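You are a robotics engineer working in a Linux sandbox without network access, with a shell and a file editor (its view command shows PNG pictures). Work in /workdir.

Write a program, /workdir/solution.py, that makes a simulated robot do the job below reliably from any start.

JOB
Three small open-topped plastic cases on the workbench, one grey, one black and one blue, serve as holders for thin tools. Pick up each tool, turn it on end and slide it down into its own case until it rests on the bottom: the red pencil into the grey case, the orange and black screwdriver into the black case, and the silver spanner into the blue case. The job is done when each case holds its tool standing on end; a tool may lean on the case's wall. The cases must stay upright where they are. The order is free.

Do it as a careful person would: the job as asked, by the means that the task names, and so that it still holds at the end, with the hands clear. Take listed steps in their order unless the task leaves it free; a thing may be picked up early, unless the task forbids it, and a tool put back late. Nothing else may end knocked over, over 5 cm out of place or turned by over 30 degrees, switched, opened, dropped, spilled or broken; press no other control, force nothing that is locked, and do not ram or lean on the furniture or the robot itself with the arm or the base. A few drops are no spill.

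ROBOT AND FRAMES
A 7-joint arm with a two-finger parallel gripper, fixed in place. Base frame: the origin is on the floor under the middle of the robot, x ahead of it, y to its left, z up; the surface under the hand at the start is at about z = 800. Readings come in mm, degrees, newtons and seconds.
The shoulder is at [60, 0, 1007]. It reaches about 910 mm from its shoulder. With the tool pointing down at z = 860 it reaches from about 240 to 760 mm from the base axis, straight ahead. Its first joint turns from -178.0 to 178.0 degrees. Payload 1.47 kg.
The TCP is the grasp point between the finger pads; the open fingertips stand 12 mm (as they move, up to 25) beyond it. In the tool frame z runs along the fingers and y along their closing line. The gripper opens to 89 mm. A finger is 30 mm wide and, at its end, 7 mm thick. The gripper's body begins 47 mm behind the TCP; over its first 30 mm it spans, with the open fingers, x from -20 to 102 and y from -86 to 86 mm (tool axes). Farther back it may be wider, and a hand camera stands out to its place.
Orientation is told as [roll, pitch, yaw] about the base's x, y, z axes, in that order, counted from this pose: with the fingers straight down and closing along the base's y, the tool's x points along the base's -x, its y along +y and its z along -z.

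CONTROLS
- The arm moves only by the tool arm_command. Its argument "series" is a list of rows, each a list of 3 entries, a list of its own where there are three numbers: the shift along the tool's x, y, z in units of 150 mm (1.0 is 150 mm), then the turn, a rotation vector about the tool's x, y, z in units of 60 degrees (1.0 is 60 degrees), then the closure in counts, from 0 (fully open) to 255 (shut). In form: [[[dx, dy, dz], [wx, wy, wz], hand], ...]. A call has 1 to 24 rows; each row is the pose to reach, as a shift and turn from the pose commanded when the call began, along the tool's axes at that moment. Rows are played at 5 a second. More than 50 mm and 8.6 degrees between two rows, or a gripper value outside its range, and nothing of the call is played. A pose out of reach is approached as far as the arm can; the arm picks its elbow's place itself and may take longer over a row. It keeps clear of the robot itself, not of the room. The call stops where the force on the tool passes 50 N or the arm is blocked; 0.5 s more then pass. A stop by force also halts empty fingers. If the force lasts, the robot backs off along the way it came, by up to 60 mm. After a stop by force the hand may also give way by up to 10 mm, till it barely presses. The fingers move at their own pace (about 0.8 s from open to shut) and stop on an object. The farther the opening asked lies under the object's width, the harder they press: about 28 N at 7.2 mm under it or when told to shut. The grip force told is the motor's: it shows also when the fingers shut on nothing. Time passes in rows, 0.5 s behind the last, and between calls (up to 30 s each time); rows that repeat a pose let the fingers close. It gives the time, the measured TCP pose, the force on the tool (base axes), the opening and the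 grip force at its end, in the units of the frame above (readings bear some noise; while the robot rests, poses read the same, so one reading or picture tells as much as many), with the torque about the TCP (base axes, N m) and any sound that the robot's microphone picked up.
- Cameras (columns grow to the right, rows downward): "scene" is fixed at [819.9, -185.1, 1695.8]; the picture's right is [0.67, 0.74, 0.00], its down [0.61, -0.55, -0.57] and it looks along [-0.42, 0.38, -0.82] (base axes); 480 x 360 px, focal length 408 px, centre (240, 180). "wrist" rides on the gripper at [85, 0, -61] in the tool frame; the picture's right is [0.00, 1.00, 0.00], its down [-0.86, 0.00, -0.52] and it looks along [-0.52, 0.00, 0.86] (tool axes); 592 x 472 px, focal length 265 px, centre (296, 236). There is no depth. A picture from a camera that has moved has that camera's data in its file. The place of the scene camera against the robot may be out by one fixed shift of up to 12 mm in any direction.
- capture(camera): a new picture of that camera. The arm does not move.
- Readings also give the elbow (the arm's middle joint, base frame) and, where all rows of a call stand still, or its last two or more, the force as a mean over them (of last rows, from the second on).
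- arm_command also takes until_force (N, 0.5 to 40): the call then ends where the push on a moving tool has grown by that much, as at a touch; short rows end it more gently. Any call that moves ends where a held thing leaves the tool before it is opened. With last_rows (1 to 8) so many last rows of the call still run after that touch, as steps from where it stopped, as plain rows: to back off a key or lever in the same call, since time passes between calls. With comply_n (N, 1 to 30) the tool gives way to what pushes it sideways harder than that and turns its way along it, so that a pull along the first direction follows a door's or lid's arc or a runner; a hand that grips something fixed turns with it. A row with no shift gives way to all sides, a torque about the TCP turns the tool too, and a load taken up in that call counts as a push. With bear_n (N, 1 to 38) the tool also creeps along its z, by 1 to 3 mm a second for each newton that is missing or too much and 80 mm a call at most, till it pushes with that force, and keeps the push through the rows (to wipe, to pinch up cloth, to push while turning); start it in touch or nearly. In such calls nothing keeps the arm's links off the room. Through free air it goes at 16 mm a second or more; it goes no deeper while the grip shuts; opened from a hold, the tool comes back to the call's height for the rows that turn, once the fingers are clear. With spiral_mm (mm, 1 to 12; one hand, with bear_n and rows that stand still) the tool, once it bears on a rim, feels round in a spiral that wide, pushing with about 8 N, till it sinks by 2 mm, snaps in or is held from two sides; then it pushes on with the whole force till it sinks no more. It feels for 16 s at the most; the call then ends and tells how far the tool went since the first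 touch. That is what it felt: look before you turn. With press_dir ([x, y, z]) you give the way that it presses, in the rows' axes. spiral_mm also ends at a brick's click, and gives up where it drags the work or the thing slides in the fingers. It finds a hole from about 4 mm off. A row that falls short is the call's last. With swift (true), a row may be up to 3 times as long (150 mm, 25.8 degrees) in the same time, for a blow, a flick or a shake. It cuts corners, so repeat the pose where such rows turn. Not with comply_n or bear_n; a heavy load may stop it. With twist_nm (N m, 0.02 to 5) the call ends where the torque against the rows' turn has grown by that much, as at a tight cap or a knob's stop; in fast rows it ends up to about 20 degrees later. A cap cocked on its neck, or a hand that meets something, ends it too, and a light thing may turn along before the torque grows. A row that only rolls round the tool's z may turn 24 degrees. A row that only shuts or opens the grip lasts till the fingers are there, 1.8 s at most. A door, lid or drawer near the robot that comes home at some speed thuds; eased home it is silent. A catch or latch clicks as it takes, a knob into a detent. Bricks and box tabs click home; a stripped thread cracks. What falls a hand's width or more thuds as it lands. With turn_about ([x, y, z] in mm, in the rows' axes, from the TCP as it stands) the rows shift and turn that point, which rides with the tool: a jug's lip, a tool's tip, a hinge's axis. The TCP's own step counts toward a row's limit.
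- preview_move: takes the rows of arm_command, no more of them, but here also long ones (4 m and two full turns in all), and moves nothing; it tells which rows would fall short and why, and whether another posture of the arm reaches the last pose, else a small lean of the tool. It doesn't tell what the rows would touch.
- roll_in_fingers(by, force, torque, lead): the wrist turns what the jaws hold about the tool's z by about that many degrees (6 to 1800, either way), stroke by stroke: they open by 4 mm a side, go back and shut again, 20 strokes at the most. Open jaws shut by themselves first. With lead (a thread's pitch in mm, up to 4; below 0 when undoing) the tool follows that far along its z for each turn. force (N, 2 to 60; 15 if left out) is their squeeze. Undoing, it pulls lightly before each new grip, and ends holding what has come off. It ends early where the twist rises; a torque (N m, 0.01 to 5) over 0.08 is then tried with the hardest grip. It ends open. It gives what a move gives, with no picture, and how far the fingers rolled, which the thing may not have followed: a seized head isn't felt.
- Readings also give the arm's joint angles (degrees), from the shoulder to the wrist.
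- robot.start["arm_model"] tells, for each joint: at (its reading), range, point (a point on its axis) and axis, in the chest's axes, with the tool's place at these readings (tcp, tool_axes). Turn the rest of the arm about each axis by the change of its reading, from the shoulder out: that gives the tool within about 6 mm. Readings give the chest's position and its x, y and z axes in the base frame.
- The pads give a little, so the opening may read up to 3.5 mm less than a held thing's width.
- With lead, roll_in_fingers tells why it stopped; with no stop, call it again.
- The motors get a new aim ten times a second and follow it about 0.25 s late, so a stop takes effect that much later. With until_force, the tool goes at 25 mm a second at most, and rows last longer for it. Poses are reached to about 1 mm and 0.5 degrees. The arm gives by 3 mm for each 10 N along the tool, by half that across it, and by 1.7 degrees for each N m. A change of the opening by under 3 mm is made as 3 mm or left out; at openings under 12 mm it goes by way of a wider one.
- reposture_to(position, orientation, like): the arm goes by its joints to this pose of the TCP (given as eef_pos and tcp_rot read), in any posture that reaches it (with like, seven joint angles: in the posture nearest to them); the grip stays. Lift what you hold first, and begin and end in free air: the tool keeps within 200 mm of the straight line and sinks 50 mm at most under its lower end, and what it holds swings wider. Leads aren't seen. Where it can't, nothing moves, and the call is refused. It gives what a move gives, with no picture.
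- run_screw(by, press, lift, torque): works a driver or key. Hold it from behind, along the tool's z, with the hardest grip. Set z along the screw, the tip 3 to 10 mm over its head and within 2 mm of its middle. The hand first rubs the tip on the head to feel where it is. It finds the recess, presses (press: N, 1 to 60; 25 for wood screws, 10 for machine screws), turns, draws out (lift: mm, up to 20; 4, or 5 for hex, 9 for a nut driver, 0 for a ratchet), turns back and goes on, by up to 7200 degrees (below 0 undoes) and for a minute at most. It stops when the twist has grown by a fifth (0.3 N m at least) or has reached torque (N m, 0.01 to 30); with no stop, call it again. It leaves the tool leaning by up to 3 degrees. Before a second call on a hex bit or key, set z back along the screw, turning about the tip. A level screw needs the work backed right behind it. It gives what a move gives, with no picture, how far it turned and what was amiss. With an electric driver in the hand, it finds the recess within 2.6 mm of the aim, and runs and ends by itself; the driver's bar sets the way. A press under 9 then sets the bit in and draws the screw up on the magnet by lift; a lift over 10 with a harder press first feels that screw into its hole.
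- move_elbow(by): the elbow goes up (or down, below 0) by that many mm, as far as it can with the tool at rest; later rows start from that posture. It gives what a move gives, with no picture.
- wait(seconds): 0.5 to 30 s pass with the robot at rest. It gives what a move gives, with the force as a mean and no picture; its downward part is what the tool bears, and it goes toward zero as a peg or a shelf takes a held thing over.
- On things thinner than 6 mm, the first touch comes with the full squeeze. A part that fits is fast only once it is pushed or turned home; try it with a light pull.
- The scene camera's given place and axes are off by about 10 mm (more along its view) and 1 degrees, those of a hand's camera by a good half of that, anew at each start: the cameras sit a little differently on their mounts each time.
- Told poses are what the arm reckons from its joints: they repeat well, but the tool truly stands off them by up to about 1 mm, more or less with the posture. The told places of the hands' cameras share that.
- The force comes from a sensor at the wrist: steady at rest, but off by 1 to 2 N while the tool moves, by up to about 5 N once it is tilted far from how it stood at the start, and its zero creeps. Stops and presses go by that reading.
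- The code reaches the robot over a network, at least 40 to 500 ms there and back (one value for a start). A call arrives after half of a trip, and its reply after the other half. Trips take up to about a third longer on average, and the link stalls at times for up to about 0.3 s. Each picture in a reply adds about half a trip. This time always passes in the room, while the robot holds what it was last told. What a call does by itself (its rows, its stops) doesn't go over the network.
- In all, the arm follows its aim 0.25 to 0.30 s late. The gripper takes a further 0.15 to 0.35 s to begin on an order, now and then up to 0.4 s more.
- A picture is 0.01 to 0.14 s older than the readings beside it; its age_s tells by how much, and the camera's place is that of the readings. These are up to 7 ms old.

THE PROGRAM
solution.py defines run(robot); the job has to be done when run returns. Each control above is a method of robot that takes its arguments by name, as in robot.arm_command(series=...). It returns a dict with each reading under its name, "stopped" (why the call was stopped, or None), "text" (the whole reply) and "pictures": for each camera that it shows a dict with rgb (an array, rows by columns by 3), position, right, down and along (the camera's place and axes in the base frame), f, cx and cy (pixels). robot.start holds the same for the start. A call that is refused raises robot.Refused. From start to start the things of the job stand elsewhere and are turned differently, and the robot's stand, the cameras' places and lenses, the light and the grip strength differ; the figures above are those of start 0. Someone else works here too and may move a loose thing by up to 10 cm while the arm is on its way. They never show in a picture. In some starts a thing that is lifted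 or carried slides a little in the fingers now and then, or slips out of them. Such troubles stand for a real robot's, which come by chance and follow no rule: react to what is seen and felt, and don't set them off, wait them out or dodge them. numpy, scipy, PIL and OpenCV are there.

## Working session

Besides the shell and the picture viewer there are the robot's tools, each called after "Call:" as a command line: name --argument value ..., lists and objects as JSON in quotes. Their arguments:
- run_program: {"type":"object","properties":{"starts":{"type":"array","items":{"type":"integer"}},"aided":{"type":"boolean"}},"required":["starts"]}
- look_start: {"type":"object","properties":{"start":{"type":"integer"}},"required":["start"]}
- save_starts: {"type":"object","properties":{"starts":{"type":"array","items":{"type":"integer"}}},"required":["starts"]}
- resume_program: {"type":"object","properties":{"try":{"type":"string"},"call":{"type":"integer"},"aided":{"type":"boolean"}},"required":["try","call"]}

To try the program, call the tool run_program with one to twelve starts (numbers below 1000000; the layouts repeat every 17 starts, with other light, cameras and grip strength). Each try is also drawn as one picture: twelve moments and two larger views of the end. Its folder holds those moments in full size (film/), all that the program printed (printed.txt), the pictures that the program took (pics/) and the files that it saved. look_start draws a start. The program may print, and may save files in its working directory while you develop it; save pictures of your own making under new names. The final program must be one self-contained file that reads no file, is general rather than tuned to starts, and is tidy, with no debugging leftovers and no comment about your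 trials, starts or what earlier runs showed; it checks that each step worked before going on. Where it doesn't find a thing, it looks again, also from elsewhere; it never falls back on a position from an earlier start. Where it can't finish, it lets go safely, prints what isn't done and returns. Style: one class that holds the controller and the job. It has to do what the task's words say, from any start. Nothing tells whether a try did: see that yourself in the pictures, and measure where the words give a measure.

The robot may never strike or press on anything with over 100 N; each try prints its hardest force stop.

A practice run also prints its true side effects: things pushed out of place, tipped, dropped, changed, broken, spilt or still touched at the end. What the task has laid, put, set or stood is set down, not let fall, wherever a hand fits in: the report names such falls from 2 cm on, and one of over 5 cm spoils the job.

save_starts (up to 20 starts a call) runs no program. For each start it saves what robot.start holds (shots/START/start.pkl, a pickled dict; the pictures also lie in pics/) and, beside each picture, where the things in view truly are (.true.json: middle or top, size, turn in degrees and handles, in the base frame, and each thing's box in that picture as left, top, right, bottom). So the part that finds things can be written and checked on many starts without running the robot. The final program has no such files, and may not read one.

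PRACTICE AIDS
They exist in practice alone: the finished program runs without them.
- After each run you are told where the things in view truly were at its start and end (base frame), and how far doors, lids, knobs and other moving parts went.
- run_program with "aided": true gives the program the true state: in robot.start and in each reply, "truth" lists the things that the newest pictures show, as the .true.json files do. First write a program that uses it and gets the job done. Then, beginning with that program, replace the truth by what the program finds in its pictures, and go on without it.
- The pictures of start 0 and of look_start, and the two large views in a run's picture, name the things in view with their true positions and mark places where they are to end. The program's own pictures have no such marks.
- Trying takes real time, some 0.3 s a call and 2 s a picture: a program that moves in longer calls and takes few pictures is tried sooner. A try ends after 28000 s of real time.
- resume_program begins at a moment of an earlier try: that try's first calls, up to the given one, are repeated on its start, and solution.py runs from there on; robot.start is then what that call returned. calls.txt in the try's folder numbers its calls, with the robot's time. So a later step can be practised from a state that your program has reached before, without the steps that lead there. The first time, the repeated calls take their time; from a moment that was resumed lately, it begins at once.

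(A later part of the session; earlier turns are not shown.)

```bash
cd /workdir/dev; cat p2_arm.py
```

```text
# ---------------------------------------------------------------- the robot and its job

def require(condition, otherwise):
    if not condition:
        raise RuntimeError(otherwise)


class ToolSorter:
    """Controller of the arm and the job that it does."""

    def __init__(self, robot):
        self.robot = robot
        self.state = robot.start
        self.setbacks = (RuntimeError, LookupError, robot.Refused)
        self.random = np.random.default_rng(0)
        model, chest = robot.start["arm_model"], np.array(robot.start["chest position"])
        self.home = np.array(model["at"])
        self.limits = np.array(model["range"])
        self.pivots = np.array(model["point"]) + chest
        self.axes = np.array(model["axis"])
        self.axes /= np.linalg.norm(self.axes, axis=1, keepdims=True)
        self.home_tcp = np.array(model["tcp"]) + chest
        self.home_frame = np.array(model["tool_axes"]).T
        self.shoulder = self.pivots[1]
        self.opening = FULL_OPENING
        self.cases = {}
        self.tools = {}
        self.filled = set()
        self.held = None
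        self.room = None
        self.patch = np.zeros((0, 2))
        self.empty_case = None
        self.scene_places = {}
        self.mount_error = np.zeros(6)
        self.scene_shift = np.zeros(3)
        self.first_view = self.wrist_view(robot.start["pictures"]["wrist"])
        self.mount_place = (self.first_view["place"] - self.position) @ self.frame
        self.mount_frame = self.frame.T @ self.first_view["axes"]
        scene = make_view(robot.start["pictures"]["scene"])
        self.outward = bearing(back_project(scene, scene["centre"], BENCH) - self.shoulder)
        self.survey_room()

    # ------------------------------------------------------------ readings and plain moves

    @property
    def position(self):
        return np.array(self.state["eef_pos"])

    @property
    def frame(self):
        return Rotation.from_euler("xyz", self.state["tcp_rot"], degrees=True).as_matrix() @ HAND_DOWN

    @property
    def joints(self):
        return np.array(self.state["joint angles"])

    @property
    def middle(self):
        return (self.shoulder + 550 * heading(self.outward))[:2]

    @property
    def spread(self):
        return self.state["gripper_width"]

    def move(self, position, frame=None, step=30.0, **options):
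        """Move the TCP on a straight line; False if the move was stopped or fell short."""
        frame = self.frame if frame is None else frame
        closure = int(round(255 * (1 - self.opening / FULL_OPENING)))
        while True:
            shift = self.frame.T @ (position - self.position)
            spin = Rotation.from_matrix(self.frame.T @ frame).as_rotvec(degrees=True)
            count = int(max(np.linalg.norm(shift) / step, np.linalg.norm(spin) / 7)) + 1
            shares = np.minimum(np.arange(1, min(count + 1, 24) + 1) / count, 1)
            rows = [[(shift * k / 150).tolist(), (spin * k / 60).tolist(), closure] for k in shares]
            self.state = self.robot.arm_command(series=rows, **options)
            self.check_grip()
            if self.state["stopped"] or "out of reach" in self.state["text"]:
                return False
            if shares[-1] == 1:
                return True

    def set_fingers(self, opening):
        self.opening = opening
        row = [[0, 0, 0], [0, 0, 0], int(round(255 * (1 - opening / FULL_OPENING)))]
        self.state = self.robot.arm_command(series=[row] * 3)

    def hop(self, posture):
        """Go by the joints to a nearby posture; False if the robot refuses or is stopped."""
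        tcp, frame = (a[0] for a in self.forward(posture)[:2])
        with warnings.catch_warnings():
            warnings.simplefilter("ignore")
            angles = Rotation.from_matrix(frame @ HAND_DOWN).as_euler("xyz", degrees=True)
        try:
            self.state = self.robot.reposture_to(position=tcp.tolist(), orientation=angles.tolist(),
                                                 like=posture.tolist())
        except self.robot.Refused:
            return False
        self.check_grip()
        return not self.state["stopped"]

    def gripping(self):
        return self.held is not None and self.spread > 2.5

    def check_grip(self):
        require(self.held is None or self.gripping(), "it slipped out of the fingers")

    # ------------------------------------------------------------ kinematics

    def forward(self, postures):
        """TCP, tool axes, joint pivots and joint axes for each posture."""
        angles = np.radians(np.atleast_2d(postures) - self.home)
        rotation, shift = np.tile(np.eye(3), (len(angles), 1, 1)), np.zeros((len(angles), 3))
        pivots, axes = [], []
        for angle, pivot, axis in zip(angles.T, self.pivots, self.axes):
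            pivots.append(rotation @ pivot + shift)
            axes.append(rotation @ axis)
            cross, angle = np.cross(np.eye(3), axis), angle[:, None, None]
            rotation = rotation @ (np.eye(3) + np.sin(angle) * cross + (1 - np.cos(angle)) * (cross @ cross))
            shift = pivots[-1] - rotation @ pivot
        return (rotation @ self.home_tcp + shift, rotation @ self.home_frame,
                np.stack(pivots, 1), np.stack(axes, 1))

    def inverse(self, positions, frames, seeds, rounds=25):
        """Postures near the seeds that reach the poses, and which of them do."""
        postures = np.array(np.atleast_2d(seeds), float)
        for _ in range(rounds):
            tcp, frame, pivots, axes = self.forward(postures)
            twist = Rotation.from_matrix(frames @ frame.transpose(0, 2, 1)).as_rotvec()
            error = np.hstack([(positions - tcp) / 300, twist])
            jacobian = np.concatenate([np.cross(axes, tcp[:, None] - pivots) / 300, axes], 2)
            normal = jacobian.transpose(0, 2, 1) @ jacobian + 1e-3 * np.eye(6)
            change = np.degrees(jacobian @ np.linalg.solve(normal, error[..., None]))[..., 0]
            change /= np.maximum(1, np.abs(change).max(1, keepdims=True) / 30)
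            postures = np.clip(postures + change, self.limits[:, 0] + 3, self.limits[:, 1] - 3)
        return postures, np.linalg.norm(error, axis=1) < 3e-3

    def postures_for(self, positions, frames, tries):
        """Elbow-up postures for a list of poses, with the index of the pose that each reaches."""
        index = np.repeat(np.arange(len(positions)), tries)
        positions, frames = np.array(positions)[index], np.array(frames)[index]
        wrists = positions - frames[:, :, 2] * 247 - self.shoulder
        seeds = self.random.uniform([-25, -10, -35, 60, -140, 40, -160], [25, 45, 35, 130, 140, 100, 160],
                                    (len(index), 7))
        seeds[:, 0] += bearing(wrists.T) - 0.7 * seeds[:, 2]
        seeds[:, 4] *= np.clip(1.2 + frames[:, 2, 2], 0, 1)
        postures, reached = self.inverse(positions, frames, seeds)
        reached &= (postures[:, 5] > 10) & (np.abs(postures[:, 2]) < 95) & (np.abs(postures[:, 0]) < 150)
        return postures[reached], index[reached]

    def awkwardness(self, postures):
        """Cost of postures near a joint's end, a straight elbow or wrist, or with a low elbow."""
        margin = np.minimum(postures - self.limits[:, 0], self.limits[:, 1] - postures)
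        margin[:, 3] = np.minimum(margin[:, 3] + 12, postures[:, 3] - 22)
        margin[:, 5] = np.minimum(margin[:, 5], postures[:, 5])
        elbow = self.forward(postures)[2][:, 3]
        margin[:, 1] = np.minimum(margin[:, 1], postures[:, 1] + 55)
        return (4 * shortfall(margin, 28).sum(1) + (postures[:, 2] / 110) ** 2
                + shortfall(elbow[:, 2] - self.shoulder[2], 120))

    # ------------------------------------------------------------ keeping clear

    def obstacles(self, without=(), filled=None):
        """Known things as boxes (place, size, top); a filled case counts with its tool."""
        filled = self.filled if filled is None else filled
        boxes = []
        for name, tool in TOOLS.items():
            case = tool["case"]
            if case in self.cases and case not in without:
                size = np.array(CASES[case])
                boxes.append((self.cases[case], size, BENCH + size[2]))
                if name in filled:
                    boxes.append((self.cases[case], size + 0.2 * tool["length"],
                                  BENCH + CASE_FLOOR + tool["length"]))
            if name in self.tools and name not in filled and name not in without:
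                boxes.append((self.tools[name], (tool["length"], tool["width"]), BENCH + tool["height"]))
        return boxes

    def held_spheres(self):
        if self.held is None:
            return np.zeros((0, 4))
        return np.column_stack([np.linspace(*held_ends(*self.held), 8),
                                np.full(8, TOOLS[self.held[0]]["width"] / 2 + 5)])

    def clearances(self, postures, boxes, opening, carrying=True):
        """Least gap of each posture to the boxes, the bench and the robot, and to unknown ground."""
        tcp, frame, pivots, axes = self.forward(postures)
        fingers = finger_spheres(opening)
        local = np.vstack([fingers, HAND_SPHERES] + [self.held_spheres()] * carrying)
        forearm = pivots[:, 4, None] - axes[:, 4, None] * np.arange(0, 343, 85)[:, None]
        centres = np.concatenate([tcp[:, None] + local[:, :3] @ frame.transpose(0, 2, 1),
                                  forearm, pivots[:, 3, None]], 1)
        radii = np.concatenate([local[:, 3], [62] * 5, [85]])
        gaps = np.linalg.norm(centres[..., :2] - MAST, axis=-1) - 35
        for box in boxes:
            gaps = np.minimum(gaps, box_distance(centres, *box))
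        beyond_fingers, hand = slice(len(fingers), None), slice(0, len(local) + 1)
        gaps[:, beyond_fingers] = np.minimum(gaps[:, beyond_fingers], centres[:, beyond_fingers, 2] - BENCH)
        trunk = box_distance(centres[:, hand], (*self.shoulder[:2], 0), (0, 0), self.shoulder[2]) - 85
        gaps[:, hand] = np.minimum(gaps[:, hand], trunk)
        return (gaps - radii).min(1), (self.free_ground(centres) - radii).min(1)

    def free_ground(self, points):
        """Level distance of points from ground that is not known to be free of tall things."""
        cells = (points[..., :2] - MAP_ORIGIN) / MAP_CELL
        low = ndimage.map_coordinates(self.room, [cells[..., 1], cells[..., 0]], order=1, mode="nearest")
        high = np.minimum(points[..., 2] - BENCH + 280, 600)
        return np.maximum(low, high - np.linalg.norm(points[..., :2] - self.shoulder[:2], axis=-1))

    def survey_room(self):
        """Note the patch of bench on which the things stand, and the free ground from there to the robot."""
        things = [footprint(place, size) for place, size, _ in self.obstacles(filled=())]
        if things:
            self.patch = cv2.convexHull(np.float32(np.vstack([self.patch, *things])))[:, 0]
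        corners = [self.shoulder[:2] + 390 * heading(np.arange(0.0, 360, 20))[:, :2]]
        corners += [footprint(place, np.add(size[:2], 60)) for place, size, _ in self.obstacles(filled=())]
        corners.append(self.home_tcp[:2] + 130 * heading(np.arange(0.0, 360, 45))[:, :2])
        outline = cv2.convexHull(np.int32((np.vstack(corners) - MAP_ORIGIN) / MAP_CELL))
        free = cv2.fillConvexPoly(np.zeros(MAP_SHAPE, np.uint8), outline, 1) > 0
        self.room = MAP_CELL * (ndimage.distance_transform_edt(free) - ndimage.distance_transform_edt(~free))

    def risk(self, postures, boxes, opening, wanted, carrying=True, least=2):
        """Cost of postures that come nearer than wanted to anything."""
        gap, ground = self.clearances(postures, boxes, opening, carrying)
        return (8 * shortfall(gap, wanted) + 8 * shortfall(gap, wanted / 3) + BLOCKED * (gap < least)
                + np.minimum(3 * shortfall(ground + 10, 40), 100))

    def route(self, goal):
        """Cheapest way by the joints to the goal, straight or over one stop; with its cost."""
        start, boxes = self.joints, self.obstacles()
        stops = (start + goal) / 2 + self.random.normal(size=(150, 7)) * [15, 15, 10, 15, 25, 20, 45]
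        stops[:75] += (goal - start) * self.random.uniform(-0.5, 0.5, (75, 7))
        stops[::2, 1] -= 15
        stops[0] = (start + goal) / 2
        stops = np.clip(stops, self.limits[:, 0] + 8, self.limits[:, 1] - 8)
        stops[1:, 5] = np.maximum(stops[1:, 5], 20)
        share = np.linspace(0, 1, 14)[:, None, None]
        paths = np.concatenate([start + (stops - start) * share, stops + (goal - stops) * share[1:]])
        least = min(2, self.clearances(start, boxes, self.spread)[0][0] - 2)
        risks = self.risk(paths.reshape(-1, 7), boxes, self.spread, 60, least=least).reshape(len(paths), -1)

        costs = risks.mean(0) * 3 + risks.max(0) + np.abs(np.diff(paths, axis=0)).max(2).sum(0) / 200
        if self.held:
            tcp = self.forward(paths.reshape(-1, 7))[0].reshape(len(paths), -1, 3)
            costs += self.drop_cost(tcp).mean(0)
        costs[0] -= 0.3
        best = np.argmin(costs)
        return ([goal] if best == 0 else [stops[best], goal]), costs[best]

    def drop_cost(self, points):
        """Cost of carrying a tool high, or away from the part of the bench where the things stand."""
        return ((np.maximum(outline_distance(points, self.patch) + 60, 0) / 80) ** 2
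                + (np.maximum(points[..., 2] - BENCH - 200, 0) / 120) ** 2)

    def travel(self, goal):
        """Take the arm to a posture through free air; False if it did not get there."""
        for _ in range(3):
            stops, cost = self.route(goal)
            if cost < BLOCKED and all(self.follow(stop) for stop in stops):
                return True
        return False

    def follow(self, goal):
        """Go straight by the joints, in hops short enough for the robot to take as they are."""
        start = self.joints
        count = int((np.abs(goal - start) / [50, 40, 50, 40, 50, 40, 100]).max()) + 1
        for posture in np.linspace(start, goal, count + 1)[1:]:
            if not self.hop(posture) or np.abs(self.joints - posture).max() > 25:
                return False
        return True

    def rise(self, height):
        """Lift the hand straight up by this much, or by as much of it as the arm does easily."""
        heights = np.linspace(height, 0, 9)
        postures, reached = self.inverse(self.position + heights[:, None] * UP, self.frame, [self.joints] * 9, 10)
        easy = self.awkwardness(postures) < self.awkwardness(self.joints[None])[0] + 2
        return self.move(self.position + UP * heights[np.argmax(reached & easy)], step=20)

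    # ------------------------------------------------------------ planning

    def tool_gap(self, name, places, boxes):
        """Least gap to the boxes of a tool that lies at each place."""
        points = tool_axis(name, places)
        gaps = [box_distance(points, *box).min(-1) for box in boxes]
        return np.min(gaps + [np.full(points.shape[:-2], 300)], 0) - TOOLS[name]["width"] / 2

    def grip_pose(self, name, grip, place, seat):
        """Pose of the hand with a tool that lies at this place, its camera towards the end that stays up."""
        frame = hand_frame(place[2] + grip["skew"] + 90 * (1 + grip["down"]),
                           TOOLS[name]["dip"] * grip["down"] - seat[2])
        point = np.array([*place[:2], BENCH + TOOLS[name]["axis_z"]])
        point += grip["at"] * (heading(place[2]) - UP * np.sin(np.radians(TOOLS[name]["dip"])))
        middle, axes = (a[0] for a in held_poses(grip, seat[None]))
        return point - frame @ (middle + grip["at"] * axes[:, 0]), frame

    def plan_reach(self, pose, opening, boxes, tries):
        """Best posture from which the hand comes straight down to a pose on the bench, and its cost."""
        low, _ = self.postures_for([pose[0]], [pose[1]], tries)
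        if not len(low):
            return None, 2 * BLOCKED
        high, reached = self.inverse(pose[0] + UP * HOVER, pose[1], low, 8)
        costs = (self.awkwardness(low) + self.awkwardness(high) + BLOCKED * ~reached
                 + np.maximum(*(self.risk(q, boxes, opening, 25, False, 4) for q in (low, high)))
                 + np.abs(high - self.joints).max(1) / 1000)
        return high[np.argmin(costs)], costs.min()

    def plan_pick(self, name, grips, filled=None, further=lambda grip: 0):
        """Cheapest of these ways to take a tool from the bench, counting the further cost of each."""
        place, boxes = self.tools[name], self.obstacles([name], filled)
        best = dict(cost=BLOCKED)
        for grip in sorted(grips, key=lambda grip: grip["cost"]):
            if grip["cost"] >= best["cost"]:
                break
            turned = place + (heading(place[2]) - heading(place[2] + grip["skew"])) * grip["at"] + UP * grip["skew"]
            if grip["skew"] and self.tool_gap(name, turned, boxes) < 5:
                continue
            skew = np.radians(grip["skew"])
            opening = (grip["width"] + FINGER_WIDTH * abs(np.sin(skew))) / np.cos(skew) + SPARE_OPENING
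            pose = self.grip_pose(name, grip, place, first_seat(name, grip))
            posture, cost = self.plan_reach(pose, opening, boxes, 30)
            cost += grip["cost"]
            if cost < best["cost"]:
                cost += further(grip)
            if cost < best["cost"]:
                best = dict(grip=grip, opening=opening, posture=posture, cost=cost)
        return best

    def plan_lay_down(self):
        """A free place among the things for the held tool, and a posture over it."""
        name, grip, seat = self.held
        boxes = self.obstacles([name])
        places = [*self.patch.mean(0), 0] + lattice((240, 30), (240, 30), (165, 15))
        points = tool_axis(name, places)
        costs = (12 * shortfall(self.tool_gap(name, places, [box for box in boxes if box[2] > BENCH + 50]), 130)
                 + 12 * shortfall(self.tool_gap(name, places, boxes), 45)
                 + (np.maximum(outline_distance(points, self.patch).max(1) + 10, 0) / 25) ** 2
                 + (np.maximum(np.linalg.norm(points[..., :2] - self.shoulder[:2], axis=-1).max(1) - 640, 0) / 25) ** 2
                 + np.linalg.norm(places[:, :2] - self.position[:2], axis=1) / 300
                 + np.abs(wrap(places[:, 2] + 90 * (1 + grip["down"]) - bearing(self.frame[:, 1]) - 90)) / 90)
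        plans = []
        for index in np.argsort(costs)[:60:4]:
            posture, cost = self.plan_reach(self.grip_pose(name, grip, places[index], seat), self.spread + SPARE_OPENING, boxes, 20)
            plans.append(dict(place=places[index], posture=posture, cost=cost + costs[index]))
        return min(plans, key=lambda plan: plan["cost"])

    def upright_pose(self, name, grip, seat, azimuth, height):
        """Pose of the hand that holds a tool upright, its foot at this height in the middle of its case."""
        frame = hand_frame(azimuth, 90 - seat[2])
        foot = np.array([*self.cases[TOOLS[name]["case"]][:2], BENCH + height])
        return foot - frame @ held_ends(name, grip, seat)[0], frame

    def play(self, name, grip, azimuth):
        """How far an upright tool can move from the middle of its case along each of the case's axes."""
        case = TOOLS[name]["case"]
        flat, radius = grip["section"]
        spans = flat * np.abs(heading(azimuth + 90 - self.cases[case][2])[:2]) + radius
        return np.array(CASES[case][:2]) / 2 - CASE_WALL - spans

    def resting_pose(self, name, grip, seat, azimuth):
        """Pose of the hand with the tool on its case's floor, leaning into the corner away from the hand."""
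        case = TOOLS[name]["case"]
        axes = heading(self.cases[case][2] + np.array([0, 90]))
        axes *= np.where(axes @ heading(azimuth) < 0, -1, 1)[:, None]
        reach = np.maximum(self.play(name, grip, azimuth) - 2, 0)
        slant = np.minimum(np.radians(LEAN) * CASES[case][2] / np.sqrt(2), 2 * reach)
        position, frame = self.upright_pose(name, grip, seat, azimuth, CASE_FLOOR)
        foot = held_ends(name, grip, seat)[0]
        leaning = turn(np.degrees(np.cross(UP, slant @ axes) / CASES[case][2])) @ frame
        return position + (reach - slant) @ axes + (frame - leaning) @ foot, leaning

    def plan_insertion(self, name, grip, seat, filled=None):
        """Best side from which to lower a held tool into its case."""
        case = TOOLS[name]["case"]
        boxes = self.obstacles([name, case], filled)
        sides = np.arange(-75, 76, 7.5)
        azimuths = bearing(self.cases[case][:2] - self.shoulder[:2]) + sides
        resting = [self.resting_pose(name, grip, seat, a) for a in azimuths]
        low, index = self.postures_for(*zip(*resting), 16)
        if not len(low):
            return dict(cost=BLOCKED)
        positions, frames = (np.array(part)[index] for part in zip(*resting))
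        back, leaves = self.inverse(positions - RETREAT * heading(azimuths[index]), frames, low, 8)
        over = [self.upright_pose(name, grip, seat, a, CASES[case][2] + ABOVE_RIM) for a in azimuths]
        high, rises = self.inverse(*(np.array(part)[index] for part in zip(*over)), low, 8)
        play = np.array([self.play(name, grip, a).min() for a in azimuths])
        costs = (self.awkwardness(low) + self.awkwardness(high) + BLOCKED * ~(rises & leaves)
                 + 6 * shortfall(play[index], 14) + (sides[index] / 90) ** 2
                 + np.max([self.risk(postures, boxes, grip["width"] + 35, 35, False, -2 if self.held else 2)
                           for postures in (low, high, back)], 0))
        to_rim, _ = self.clearances(low, [(self.cases[case], CASES[case], BENCH + CASES[case][2])], grip["width"], False)
        costs += 8 * shortfall(to_rim + 8, 8) + BLOCKED * (to_rim < -11)
        costs += np.abs(high - self.joints).max(1) / (100 if self.held else 1000)
        best = np.argmin(costs)
        return dict(azimuth=azimuths[index[best]], posture=high[best], cost=costs[best])

    def plan_tool(self, name, filled=None):
        """The pick that is cheapest together with the insertion that follows it."""
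        return self.plan_pick(name, ways_to_grip(name), filled,
                              lambda grip: self.plan_insertion(name, grip, first_seat(name, grip), filled)["cost"])

    def next_tool(self, names):
        """The tool to begin with so that filled cases are least in the way of the others."""
        @functools.lru_cache(None)
        def cost(name, before):
            return self.plan_tool(name, self.filled | before)["cost"] + TOOLS[name]["heft"] * len(before)

        known = [name for name in names if name in self.tools and TOOLS[name]["case"] in self.cases]
        if len(known) < 2:
            return (known or names)[0]
        return min(itertools.permutations(known),
                   key=lambda order: sum(cost(n, frozenset(order[:i])) * 0.95 ** i for i, n in enumerate(order)))[0]

    def plan_view(self, target, unlike):
        """Postures, best first, from which the wrist camera sees the target from a new side."""
        outward = bearing(target - self.shoulder)
        poses, costs = [], []
        for side, slant, distance, roll in itertools.product(
                (-50, -25, 0, 25, 50), (8, 22, 36, 50), (260, 320, 400), (0, 180, 90, -90)):
            sight = heading(outward + side) * np.sin(np.radians(slant)) - UP * np.cos(np.radians(slant))
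            right = heading(outward + side - 90)
            camera = np.column_stack([right, np.cross(sight, right), sight]) @ turn([0, 0, roll])
            frame = camera @ turn([-24 if self.held else -12, 0, 0]) @ self.mount_frame.T
            poses.append((target - sight * distance - frame @ self.mount_place, frame))
            sameness = sum(shortfall(np.linalg.norm(sight - (target - eye) / np.linalg.norm(target - eye)), 0.6)
                           for eye in unlike)
            costs.append((slant / 45) ** 2 + distance / 250 + 4 * sameness)
        postures, index = self.postures_for(*zip(*poses), 3)
        if not len(postures):
            return []
        tcp = self.forward(postures)[0]
        costs = (np.array(costs)[index] + self.awkwardness(postures) + 5 * shortfall(tcp[:, 2] - BENCH, 200)
                 + self.risk(postures, self.obstacles(filled=TOOLS), self.spread, 70)
                 + np.abs(postures - self.joints).max(1) / 150)
        if self.held:
            costs += self.drop_cost(tcp)
        order = np.argsort(costs)[:30:6]
        return postures[order[costs[order] < BLOCKED]]
```

```bash
cd /workdir/dev; cat p4_job.py; cat wrap.py; cat summ2.py; cat calls.py
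```

```text
    # ------------------------------------------------------------ looking

    def wrist_view(self, picture=None):
        """A view of the wrist camera, by default a new one."""
        picture = picture or self.robot.capture(camera="wrist")["pictures"]["wrist"]
        view = remounted(make_view(picture), self.mount_error)
        view["hand"] = (self.position, self.frame, self.spread)
        hide_hand(view)
        return view

    def scene_view(self):
        view = make_view(self.robot.capture(camera="scene")["pictures"]["scene"])
        return studied(dict(view, place=view["place"] + self.scene_shift))

    def look_at(self, target, unlike):
        """Go where the wrist camera has the target close before it; its view, or None if out of reach."""
        for posture in self.plan_view(target, [view["place"] for view in unlike]):
            if self.travel(posture):
                return dict(studied(self.wrist_view()), posture=posture)
        return None

    def sweep(self, stations):
        """Views of the bench from stations high round the robot."""
        views = []
        for angle, radius, height, roll, tilt in stations:
            azimuth = self.outward + angle
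            position = np.array([*self.shoulder[:2], BENCH + height]) + radius * heading(azimuth)
            postures, _ = self.postures_for([position], [hand_frame(azimuth + roll, tilt)], 30)
            if len(postures):
                costs = (self.awkwardness(postures) + np.abs(postures - self.joints).max(1) / 300
                         + self.risk(postures, self.obstacles(), self.spread, 60))
                if self.travel(postures[np.argmin(costs)]):
                    views.append(self.wrist_view())
        return views

    def face_the_cases(self):
        """Note the way in which the scene camera shows the cases."""
        scene = self.scene_view()
        fits = [find_case(name, [scene], self.middle, 650)[0] for name in CASES]
        spots = [place[:2] for place, score in fits if score > CASE_SEEN + 0.05]
        if spots:
            self.outward = bearing(np.mean(spots, 0) - self.shoulder[:2])

    def survey(self):
        """Calibrate the wrist camera on a sweep over the bench and find the things in its views."""
        self.set_fingers(FULL_OPENING)
        self.face_the_cases()
        views = [self.first_view]
        for stations in SWEEPS:
            views += self.sweep(stations)
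            error, agreeing = calibrate(views) if len(views) > 3 else (None, 0)
            if agreeing > 300:
                break
        require(agreeing > 50, "the wrist camera could not be calibrated")
        self.mount_error = error
        views = [remounted(view, error) for view in views]
        for view in views:
            hide_hand(view)
        views = [studied(view) for view in views]
        for name in CASES:
            place, score = find_case(name, views, self.middle, 650)[0]
            if score > CASE_SEEN + 0.05:
                self.cases[name] = place
        for name in TOOLS:
            place, score = find_tool(name, views, self.cases, self.middle, 650)[0]
            if score > PATTERN_SEEN:
                self.tools[name] = place
        self.align_scene_camera()
        self.survey_room()
        for names, known, seek in ((CASES, self.cases, self.seek_case), (TOOLS, self.tools, self.seek_tool)):
            for name in names:
                with contextlib.suppress(*self.setbacks):
                    if name not in known:
                        seek(name)

    def align_scene_camera(self):
        """Shift the scene camera so that it shows the cases where the wrist camera found them."""
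        scene = self.scene_view()
        fits = {name: find_case(name, [scene], place[:2], 60)[0] for name, place in self.cases.items()}
        seen = {name: place * [1, 1, 0] for name, (place, score) in fits.items() if score > CASE_SEEN}
        if seen:
            self.scene_shift = np.median([self.cases[name] * [1, 1, 0] - seen[name] for name in seen], 0)
            self.scene_places = {name: place + self.scene_shift for name, place in seen.items()}

    def hints(self, known, find):
        """Spots worth a close look: the known one, then what the scene camera and new sweeps suggest."""
        if known is not None:
            yield known[:2]
        for stations in (None, *SWEEPS):
            views = [studied(view) for view in self.sweep(stations)] if stations else [self.scene_view()]
            spots = [place[:2] for place, score in (find(views) if views else [])
                     if score > HINT and np.linalg.norm(place[:2] - self.shoulder[:2]) < 950]
            yield from spots[:1]

    def seek_case(self, name):
        """Measure the place of a case from close by; return the view that showed it."""
        for spot in self.hints(self.cases.get(name), lambda views: find_case(name, views, self.middle, 650)):
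            views = []
            while len(views) < 2 and (view := self.look_at(np.array([*spot, BENCH + CASES[name][2]]), views)):
                views.append(view)
                place, score = find_case(name, [view], spot, 130)[0]
                if score > CASE_SEEN:
                    self.cases[name] = place
                    self.survey_room()
                    return view
        raise RuntimeError(f"the {name} case was not found")

    def spot_tool(self, name, views, spot):
        """Best place near a spot for a tool in these views, and by how much it scores over the least."""
        fits = [(*trace_tool(name, views[-1], place), score)
                for place, score in find_tool(name, views, self.cases, spot, 190) if score > HINT]
        least = TOOLS[name]["seen"]
        place, sharpness, score = max(fits, key=lambda fit: (fit[1] + fit[2] > least, fit[1] + 4 * fit[2]),
                                      default=(None, 0, 0))
        return place, sharpness + score - least

    def seek_tool(self, name):
        """Measure the place of a tool on the bench from close by, and of the others that lie near it."""
        for spot in self.hints(self.tools.get(name),
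                               lambda views: find_tool(name, views, self.cases, self.middle, 650)):
            views = []
            while len(views) < 2 and (view := self.look_at(np.array([*spot, BENCH]), views)):
                views.append(view)
                place, surplus = self.spot_tool(name, views, spot)
                if surplus > 0 and (len(views) > 1 or np.linalg.norm(place[:2] - spot) < 60):
                    self.tools[name] = place
                    for other in TOOLS.keys() - self.filled - {name}:
                        beside, surplus = self.spot_tool(other, views, place[:2])
                        if surplus > 0.2:
                            self.tools[other] = beside
                    self.survey_room()
                    return
                if surplus > -0.2:
                    spot = place[:2]
        self.tools.pop(name, None)
        raise LookupError("it was not found on the bench")

    def see_seat(self, droops=(-15, 45)):
        """Measure how the held tool sits in the fingers; return how far its foot is from where it was."""
        name, grip, seat = self.held
        view = self.wrist_view()
        view = studied(dict(view, place=(view["place"] - self.position) @ self.frame,
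                            axes=self.frame.T @ view["axes"], open=np.ones_like(view["open"])))
        seen, score = trace_held(name, grip, view, seat, np.subtract(droops, grip["tilt"]))
        require(score > SEAT_SEEN, "it does not sit in the fingers as it should")
        self.held = (name, grip, seen)
        return np.linalg.norm(held_ends(name, grip, seen)[0] - held_ends(name, grip, seat)[0])

    def case_has_moved(self, name):
        """Whether the scene camera shows the case away from where it last showed it."""
        last = self.scene_places.get(name, self.cases[name])
        place, score = find_case(name, [self.scene_view()], last[:2], 130)[0]
        if score < CASE_SEEN + 0.15:
            return False
        self.scene_places[name] = place
        return np.linalg.norm(place[:2] - last[:2]) > 20

    def stands_in_case(self, name):
        """Look into the tool's case again from where it was seen empty, and note whether it is filled now."""
        case = TOOLS[name]["case"]
        before, stood = self.empty_case
        self.filled.add(name)
        require(self.travel(before["posture"]), "its case could not be looked into")
        after = studied(self.wrist_view())
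        place, score = find_case(case, [after], self.cases[case][:2], 60)[0]
        if score > CASE_SEEN:
            self.cases[case] = place
        else:
            self.seek_case(case)
        if change_in_case(case, (before, after), (stood, self.cases[case])) < LENGTH_SEEN * TOOLS[name]["width"]:
            self.filled.remove(name)
        elif np.linalg.norm(self.cases[case][:2] - stood[:2]) > 8:
            # A case that has been pushed looks different in any event, so the bench has to be free of the tool.
            self.tools.setdefault(name, stood)
            with contextlib.suppress(LookupError):
                self.seek_tool(name)
                self.filled.remove(name)
        return name in self.filled

    # ------------------------------------------------------------ the job

    def pick(self, name, plan):
        """Close the fingers on a tool on the bench as planned."""
        if plan["cost"] >= BLOCKED:
            raise LookupError("no way to take it was found")
        grip, planned = plan["grip"], self.tools[name]
        self.set_fingers(max(plan["opening"], 50))
        require(self.travel(plan["posture"]), "the hand did not get over it")
        for _ in range(4):
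            place, sharpness = trace_tool(name, studied(self.wrist_view()), self.tools[name])
            require(sharpness > TOOLS[name]["outline"] and np.abs(place - planned).max() < 12,
                    "it is no longer where it lay")
            change, self.tools[name] = place - self.tools[name], place
            if np.abs(change).max() < 3:
                break
            self.state = self.robot.wait(seconds=1)
        seat = first_seat(name, grip)
        position, frame = self.grip_pose(name, grip, place, seat)
        # The fingertips sink as they close: by this much in all, and until they meet the tool.
        stroke, to_tool = ((finger_tip(opening) - finger_tip(plan["opening"])) * -frame[2, 2]
                           for opening in (grip["width"], plan["opening"] - SPARE_OPENING))
        self.set_fingers(plan["opening"])
        require(self.move(position + 45 * UP, frame, step=15)
                and self.move(position + 8 * UP, frame, step=4, until_force=5), "the way down to it was blocked")
        self.move(position - (stroke + 9) * UP, frame, step=1.5, until_force=2.5)
        require(abs(self.position[2] + stroke + 1.5 - position[2]) < 4.5, "the fingers did not reach the bench")
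        self.move(self.position + (to_tool + 0.7) * UP, frame)
        self.set_fingers(0)
        require(abs(self.spread - grip["width"]) < 2 + 0.12 * grip["width"], "the fingers missed it")
        self.held = (name, dict(grip, skew=0), seat)
        del self.tools[name]

    def lay_down(self):
        """Lay the held tool down at a free place."""
        name, grip, seat = self.held
        plan = self.plan_lay_down()
        require(plan["cost"] < BLOCKED, "there is no free place for it")
        position, frame = self.grip_pose(name, grip, plan["place"], seat)
        over = self.inverse(position + LIFT * UP, frame, plan["posture"], 8)[0][0]
        require(self.travel(over) and self.move(position + 60 * UP, frame, step=15), "it was not brought to a free place")
        self.move(position - 10 * UP, frame, step=3, until_force=5)
        self.release()
        self.tools[name] = plan["place"]

    def release(self):
        """Open the fingers and bring the hand up from among the things."""
        self.held = None
        self.set_fingers(min(self.spread + 20, FULL_OPENING))
        self.rise(np.clip(BENCH + 200 - self.position[2], 20, 160))
        self.set_fingers(FULL_OPENING)

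    def line_up(self):
        """Bring the held tool upright over the middle of its case; return the hand's azimuth."""
        case = TOOLS[self.held[0]]["case"]
        for _ in range(4):
            droop = self.held[2][2]
            plan = self.plan_insertion(*self.held)
            require(plan["cost"] < BLOCKED, "there is no room at its case")
            require(self.travel(plan["posture"]), "it was not brought to its case")
            for _ in range(3):
                require(self.move(*self.upright_pose(*self.held, plan["azimuth"], CASES[case][2] + ABOVE_RIM), step=15),
                        "it was not brought over its case")
                steady = self.see_seat() < 8
                if steady or abs(self.held[2][2] - droop) > 10:
                    break
            if self.case_has_moved(case):
                self.seek_case(case)
            elif steady:
                return plan["azimuth"]
        raise RuntimeError("it does not stay put in the fingers")

    def lower(self, position, frame, step=4):
        """Move down gently; False if something was touched on the way."""
        return self.move(position, frame, step=step, until_force=2)

    def foot_height(self):
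        return (self.position + self.frame @ held_ends(*self.held)[0])[2] - BENCH

    def insert(self, azimuth):
        """Slide the tool down until it touches the bottom; if it meets anything else, draw it out again."""
        rim = CASES[TOOLS[self.held[0]]["case"]][2]
        position, frame = self.resting_pose(*self.held, azimuth)
        if self.lower(*self.upright_pose(*self.held, azimuth, rim - 30)) and self.lower(position + 25 * UP, frame):
            if not self.lower(position - 12 * UP, frame, step=2) and self.foot_height() < CASE_FLOOR + 18:
                return True
        self.move(*self.upright_pose(*self.held, azimuth, self.foot_height() + 10), step=8)
        self.move(*self.upright_pose(*self.held, azimuth, rim + ABOVE_RIM), step=12)
        return False

    def let_go(self, azimuth):
        """Leave the tool standing and take the hand away from it, backwards and then up."""
        name, grip, _ = self.held
        self.held = None
        self.filled.add(name)
        self.move(self.position + 1.2 * UP)
        self.set_fingers(grip["width"] + 35)
        self.move(self.position - RETREAT * heading(azimuth) + 5 * UP, step=10)
        self.move(self.position - 25 * heading(azimuth) + 80 * UP, step=15)
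        self.set_fingers(FULL_OPENING)

    def stow(self, name):
        """Put one tool into its case, first shifting it to a free place if it cannot be gripped where it lies."""
        case = TOOLS[name]["case"]
        self.empty_case = (self.seek_case(case), self.cases[case])
        self.seek_tool(name)
        plan = self.plan_tool(name)
        if plan["cost"] >= BLOCKED:
            self.pick(name, self.plan_pick(name, ways_to_hold(name)))
            self.rise(LIFT)
            self.lay_down()
            self.seek_tool(name)
            plan = self.plan_tool(name)
        self.pick(name, plan)
        require(self.see_seat((-8, 8)) < 16, "it was gripped at the wrong place")
        self.rise(LIFT)
        self.see_seat()
        for _ in range(3):
            azimuth = self.line_up()
            if self.insert(azimuth):
                self.let_go(azimuth)
                require(self.stands_in_case(name), "it does not stand in its case")
                return
            self.see_seat()
            self.seek_case(case)
        raise RuntimeError("it does not go into its case")

    def recover(self, name):
        """Free the hand after a setback, and note where to look for a tool that has left it."""
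        if self.gripping() and self.position[2] > BENCH + 60:
            with contextlib.suppress(*self.setbacks):
                self.lay_down()
                return
        if self.gripping():
            with contextlib.suppress(*self.setbacks):
                self.lower(self.position * [1, 1, 0] + (BENCH + FINGER_REACH) * UP, self.frame)
        held, spot, case = self.held, self.position[:2], self.cases.get(TOOLS[name]["case"])
        self.release()
        if held:
            self.tools[name] = np.array([*spot, 0])
            if np.linalg.norm(spot - case[:2]) < 120:
                with contextlib.suppress(*self.setbacks):
                    self.stands_in_case(name)

    def attempt(self, name):
        """Stow one tool, beginning anew after each setback unless it is lost or out of reach."""
        for _ in range(ATTEMPTS):
            try:
                self.stow(name)
            except self.setbacks as setback:
                print(f"Setback with the {name}: {setback}.")
                self.recover(name)
                if isinstance(setback, LookupError):
                    return
            if name in self.filled:
                return

    def work(self):
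        """Stow the tools, the handiest first, come back to those that gave trouble, and tell how the job stands."""
        try:
            self.survey()
            for _ in range(ROUNDS):
                waiting = [name for name in TOOLS if name not in self.filled]
                while waiting:
                    name = self.next_tool(waiting)
                    waiting.remove(name)
                    self.attempt(name)
        except self.setbacks as setback:
            print(f"Stopping: {setback}.")
        for name, tool in TOOLS.items():
            print(f"The {name} {'stands' if name in self.filled else 'is NOT'} in the {tool['case']} case.")


# ---- development wrapper
import pickle as _pk, time as _tm, sys as _sys
_NAMES={'pencil':'pencil','cross screwdriver':'screwdriver','spanner':'spanner','rivet case':'grey','drill bit case':'black','driver bit case':'blue'}
_out=open('dev.txt','w');_S=[None]
def print(*a,**k):
    import builtins;builtins.print(*a,file=_out,flush=True)
class _Spy:
    def __init__(s,r):
        s.r=r;s.Refused=r.Refused;s.log=[];s.truth={};s.last=r.start;s.job=None;s.n=0
        s.start=r.start;s.note('start',{},r.start)
    def note(s,name,k,o):
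        if 'eef_pos' in o: s.last={a:b for a,b in o.items() if a not in('pictures','truth')}
        tr={_NAMES[t['name']]:t for t in (o.get('truth') or []) if t['name'] in _NAMES} if o.get('pictures') else {}
        s.truth.update(tr)
        f=_sys._getframe(2);st=[]
        while f: st.append(f.f_code.co_name);f=f.f_back
        j=s.job
        s.log.append(dict(n=s.n,call=name,args={a:b for a,b in k.items() if a!='series'},stack=st[:st.index('run')] if 'run' in st else st,state=s.last,pictures=o.get('pictures'),truth=tr,
                          held=j and j.held,stopped=o.get('stopped'),cpu=_tm.process_time(),err=j and j.mount_error,cases=j and dict(j.cases),tools=j and dict(j.tools),filled=j and set(j.filled)))
        if o.get('stopped') and 'as was asked' not in o['stopped'] or 'out of reach' in o['text'] or 'sound' in o['text']:
            print('   !',s.n,name,s.last['time'],st[1:4],[l[:150] for l in o['text'].split('\n') if 'stop' in l or 'reach' in l or 'sound' in l])
    def __getattr__(s,name):
        def call(**k):
            try: o=getattr(s.r,name)(**k)
            except s.Refused as e: print('   ! refused',name,str(e)[:150],np.array(k.get('like',0)));raise
            s.n+=1;s.note(name,k,o);return o
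        return call
def _trace(fn,show,skip=None):
    def g(*a,**k):
        r=fn(*a,**k)
        if skip and skip in(_sys._getframe(1).f_code.co_name,_sys._getframe(2).f_code.co_name): return r
        print('  ',_S[0].n,_sys._getframe(1).f_code.co_name,fn.__name__,show(a,r));return r
    return g
def _off(a,r):
    if isinstance(r,list): r=r[0]
    t=_S[0].truth.get(a[0])
    if r[0] is None: return a[0]+' none'
    if not t: return '%s %s %.2f'%(a[0],r[0],r[1])
    d=r[0]-[*t['centre'][:2],t['yaw']];d[2]=wrap(d[2],360 if a[0] in TOOLS else 90 if a[0]=='black' else 180)
    return '%s err %s %.2f'%(a[0],d,r[1])
def _held(a,r):
    t=_S[0].log[-1]['truth'].get(a[0]);j=_S[0].job
    e=held_poses(a[1],r[0][None])[0][0]-j.frame.T@(t['centre']-j.position) if t else ''
    return '%s %d seat %s %.2f err %s tilt %s w %s'%(a[0],a[1]['at'],r[0],r[1],e,t and t['tilt'],j.spread)
find_case=_trace(find_case,_off);find_tool=_trace(find_tool,_off,'spot_tool');trace_tool=_trace(trace_tool,_off,'spot_tool');ToolSorter.spot_tool=_trace(ToolSorter.spot_tool,lambda a,r:_off(a[1:],r));trace_held=_trace(trace_held,_held)
calibrate=_trace(calibrate,lambda a,r:(len(a[0]),r))
def _show(a,r):
    n=[n for n in TOOLS if TOOLS[n]['case']==a[0]][0];t=_S[0].truth.get(n);return '%s %.0f'%(n,r)+(' tilt %s z %s'%(t['tilt'],t['foot_top_z']) if t else '')
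change_in_case=_trace(change_in_case,_show)
_pick=ToolSorter.pick
def pick(s,name,plan):
    g=plan.get('grip')
    if not g or g['tilt'] or g['skew'] or 'section' not in g: print('   PICK',_S[0].n,name,g and {k:g[k] for k in ('at','down','tilt','skew')},round(plan['cost'],1))
    _pick(s,name,plan)
ToolSorter.pick=pick
ToolSorter.foot_height=_trace(ToolSorter.foot_height,lambda a,r:round(r,1))
def run(robot):
    np.set_printoptions(precision=1,suppress=True,linewidth=170)
    spy=_S[0]=_Spy(robot)
    try:
        spy.job=ToolSorter(spy);spy.job.work()
    except BaseException:
        import traceback;print(traceback.format_exc());raise
    finally:
        print('time',spy.last['time'],'calls',spy.n,'cpu',_tm.process_time())
        for e in spy.log:
            for p in (e['pictures'] or {}).values(): p['rgb']=np.asarray(p['rgb'])
        _pk.dump(spy.log,open('log.pkl','wb'))
import sys,glob,re,numpy as np
for d in sorted(glob.glob('/workdir/runs/'+sys.argv[1]+'*'),key=lambda d:(d.split('/')[-1][:3],int(d.split('start')[1]))):
    try: L=open(d+'/dev.txt').read().split('\n')
    except OSError: continue
    print('==',d.split('/')[-1],[l for l in L if l.startswith('time')][0][:20],' '.join('%s:%s/%s'%(m[1][:4],m[2],m[3]) for l in L for m in [re.search(r'change_in_case (\w+) (\d+) tilt (\d+)',l)] if m),'feet',[l.split()[-1] for l in L if 'foot_height' in l],
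          'grips',sorted({m[1][:4]+m[2] for l in L for m in [re.search(r'trace_held (\w+) (-?\d+)',l)] if m}))
    for l in L:
        m=re.search(r'(find_case|find_tool|trace_tool|spot_tool) (\w+) err \[(.*?)\] (-?[\d.]+)',l);show=False
        if m:
            e=np.abs(np.array(m[3].split(),float));sc=float(m[4]);scene='case_has_moved' in l or '<dictcomp>' in l or 'align_scene' in l
            if scene: show='case_has_moved' in l and sc>.7 and e[:2].max()>16
            elif m[1]=='spot_tool': show=e.max()>6 and sc>0
            else: show=e[:2].max()>5 or e[2]>4 or sc<dict(find_case=.62,find_tool=.68,trace_tool=.45)[m[1]]
            scene0='survey find_tool' in l or scene
        elif 'trace_held' in l:
            m=re.search(r'seat \[(.*?)\] (-?[\d.]+) err (\[(.*?)\])?',l);st=np.array(m[1].split(),float)
            show=float(m[2])<.55 or (m[4] and np.abs(np.array(m[4].split(),float)).max()>5) or abs(st[0])>8 or abs(st[2])>19
        elif 'calibrate' in l: scene0=False;show=int(re.search(r'(\d+)\)\)',l)[1])<800
        elif 'spot_tool' in l or 'change_in_case' in l or 'foot_height' in l or 'stands in' in l or l.startswith('time') or not l.strip(): pass
        else: show=True
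        if show and 'PICK' in l: l=l.replace("'",'')
        if show: print('  ',re.sub(r'\s+',' ',l)[:170])
import pickle,sys,glob
run=sorted(glob.glob('/workdir/runs/*start'+sys.argv[1]))[-1] if '_' not in sys.argv[1] else '/workdir/runs/'+sys.argv[1]
L=pickle.load(open(run+'/log.pkl','rb'));name=sys.argv[4] if len(sys.argv)>4 else None
for i in range(int(sys.argv[2]),min(int(sys.argv[3])+1,len(L))):
    e=L[i];s=e['state'];t=e['truth'].get(name)
    print(i,s['time'],e['call'][:7],'/'.join(x for x in e['stack'][:4] if x not in('<genexpr>','hop','follow','wrist_view'))[:32],[round(v) for v in s['eef_pos']],[round(v) for v in s['tcp_rot']],s['gripper_width'],'F',s['wrist_force'][2],(e['stopped'] or '')[8:45],t and ([round(v) for v in t['centre']],t['yaw'],t['tilt']) or '')
```

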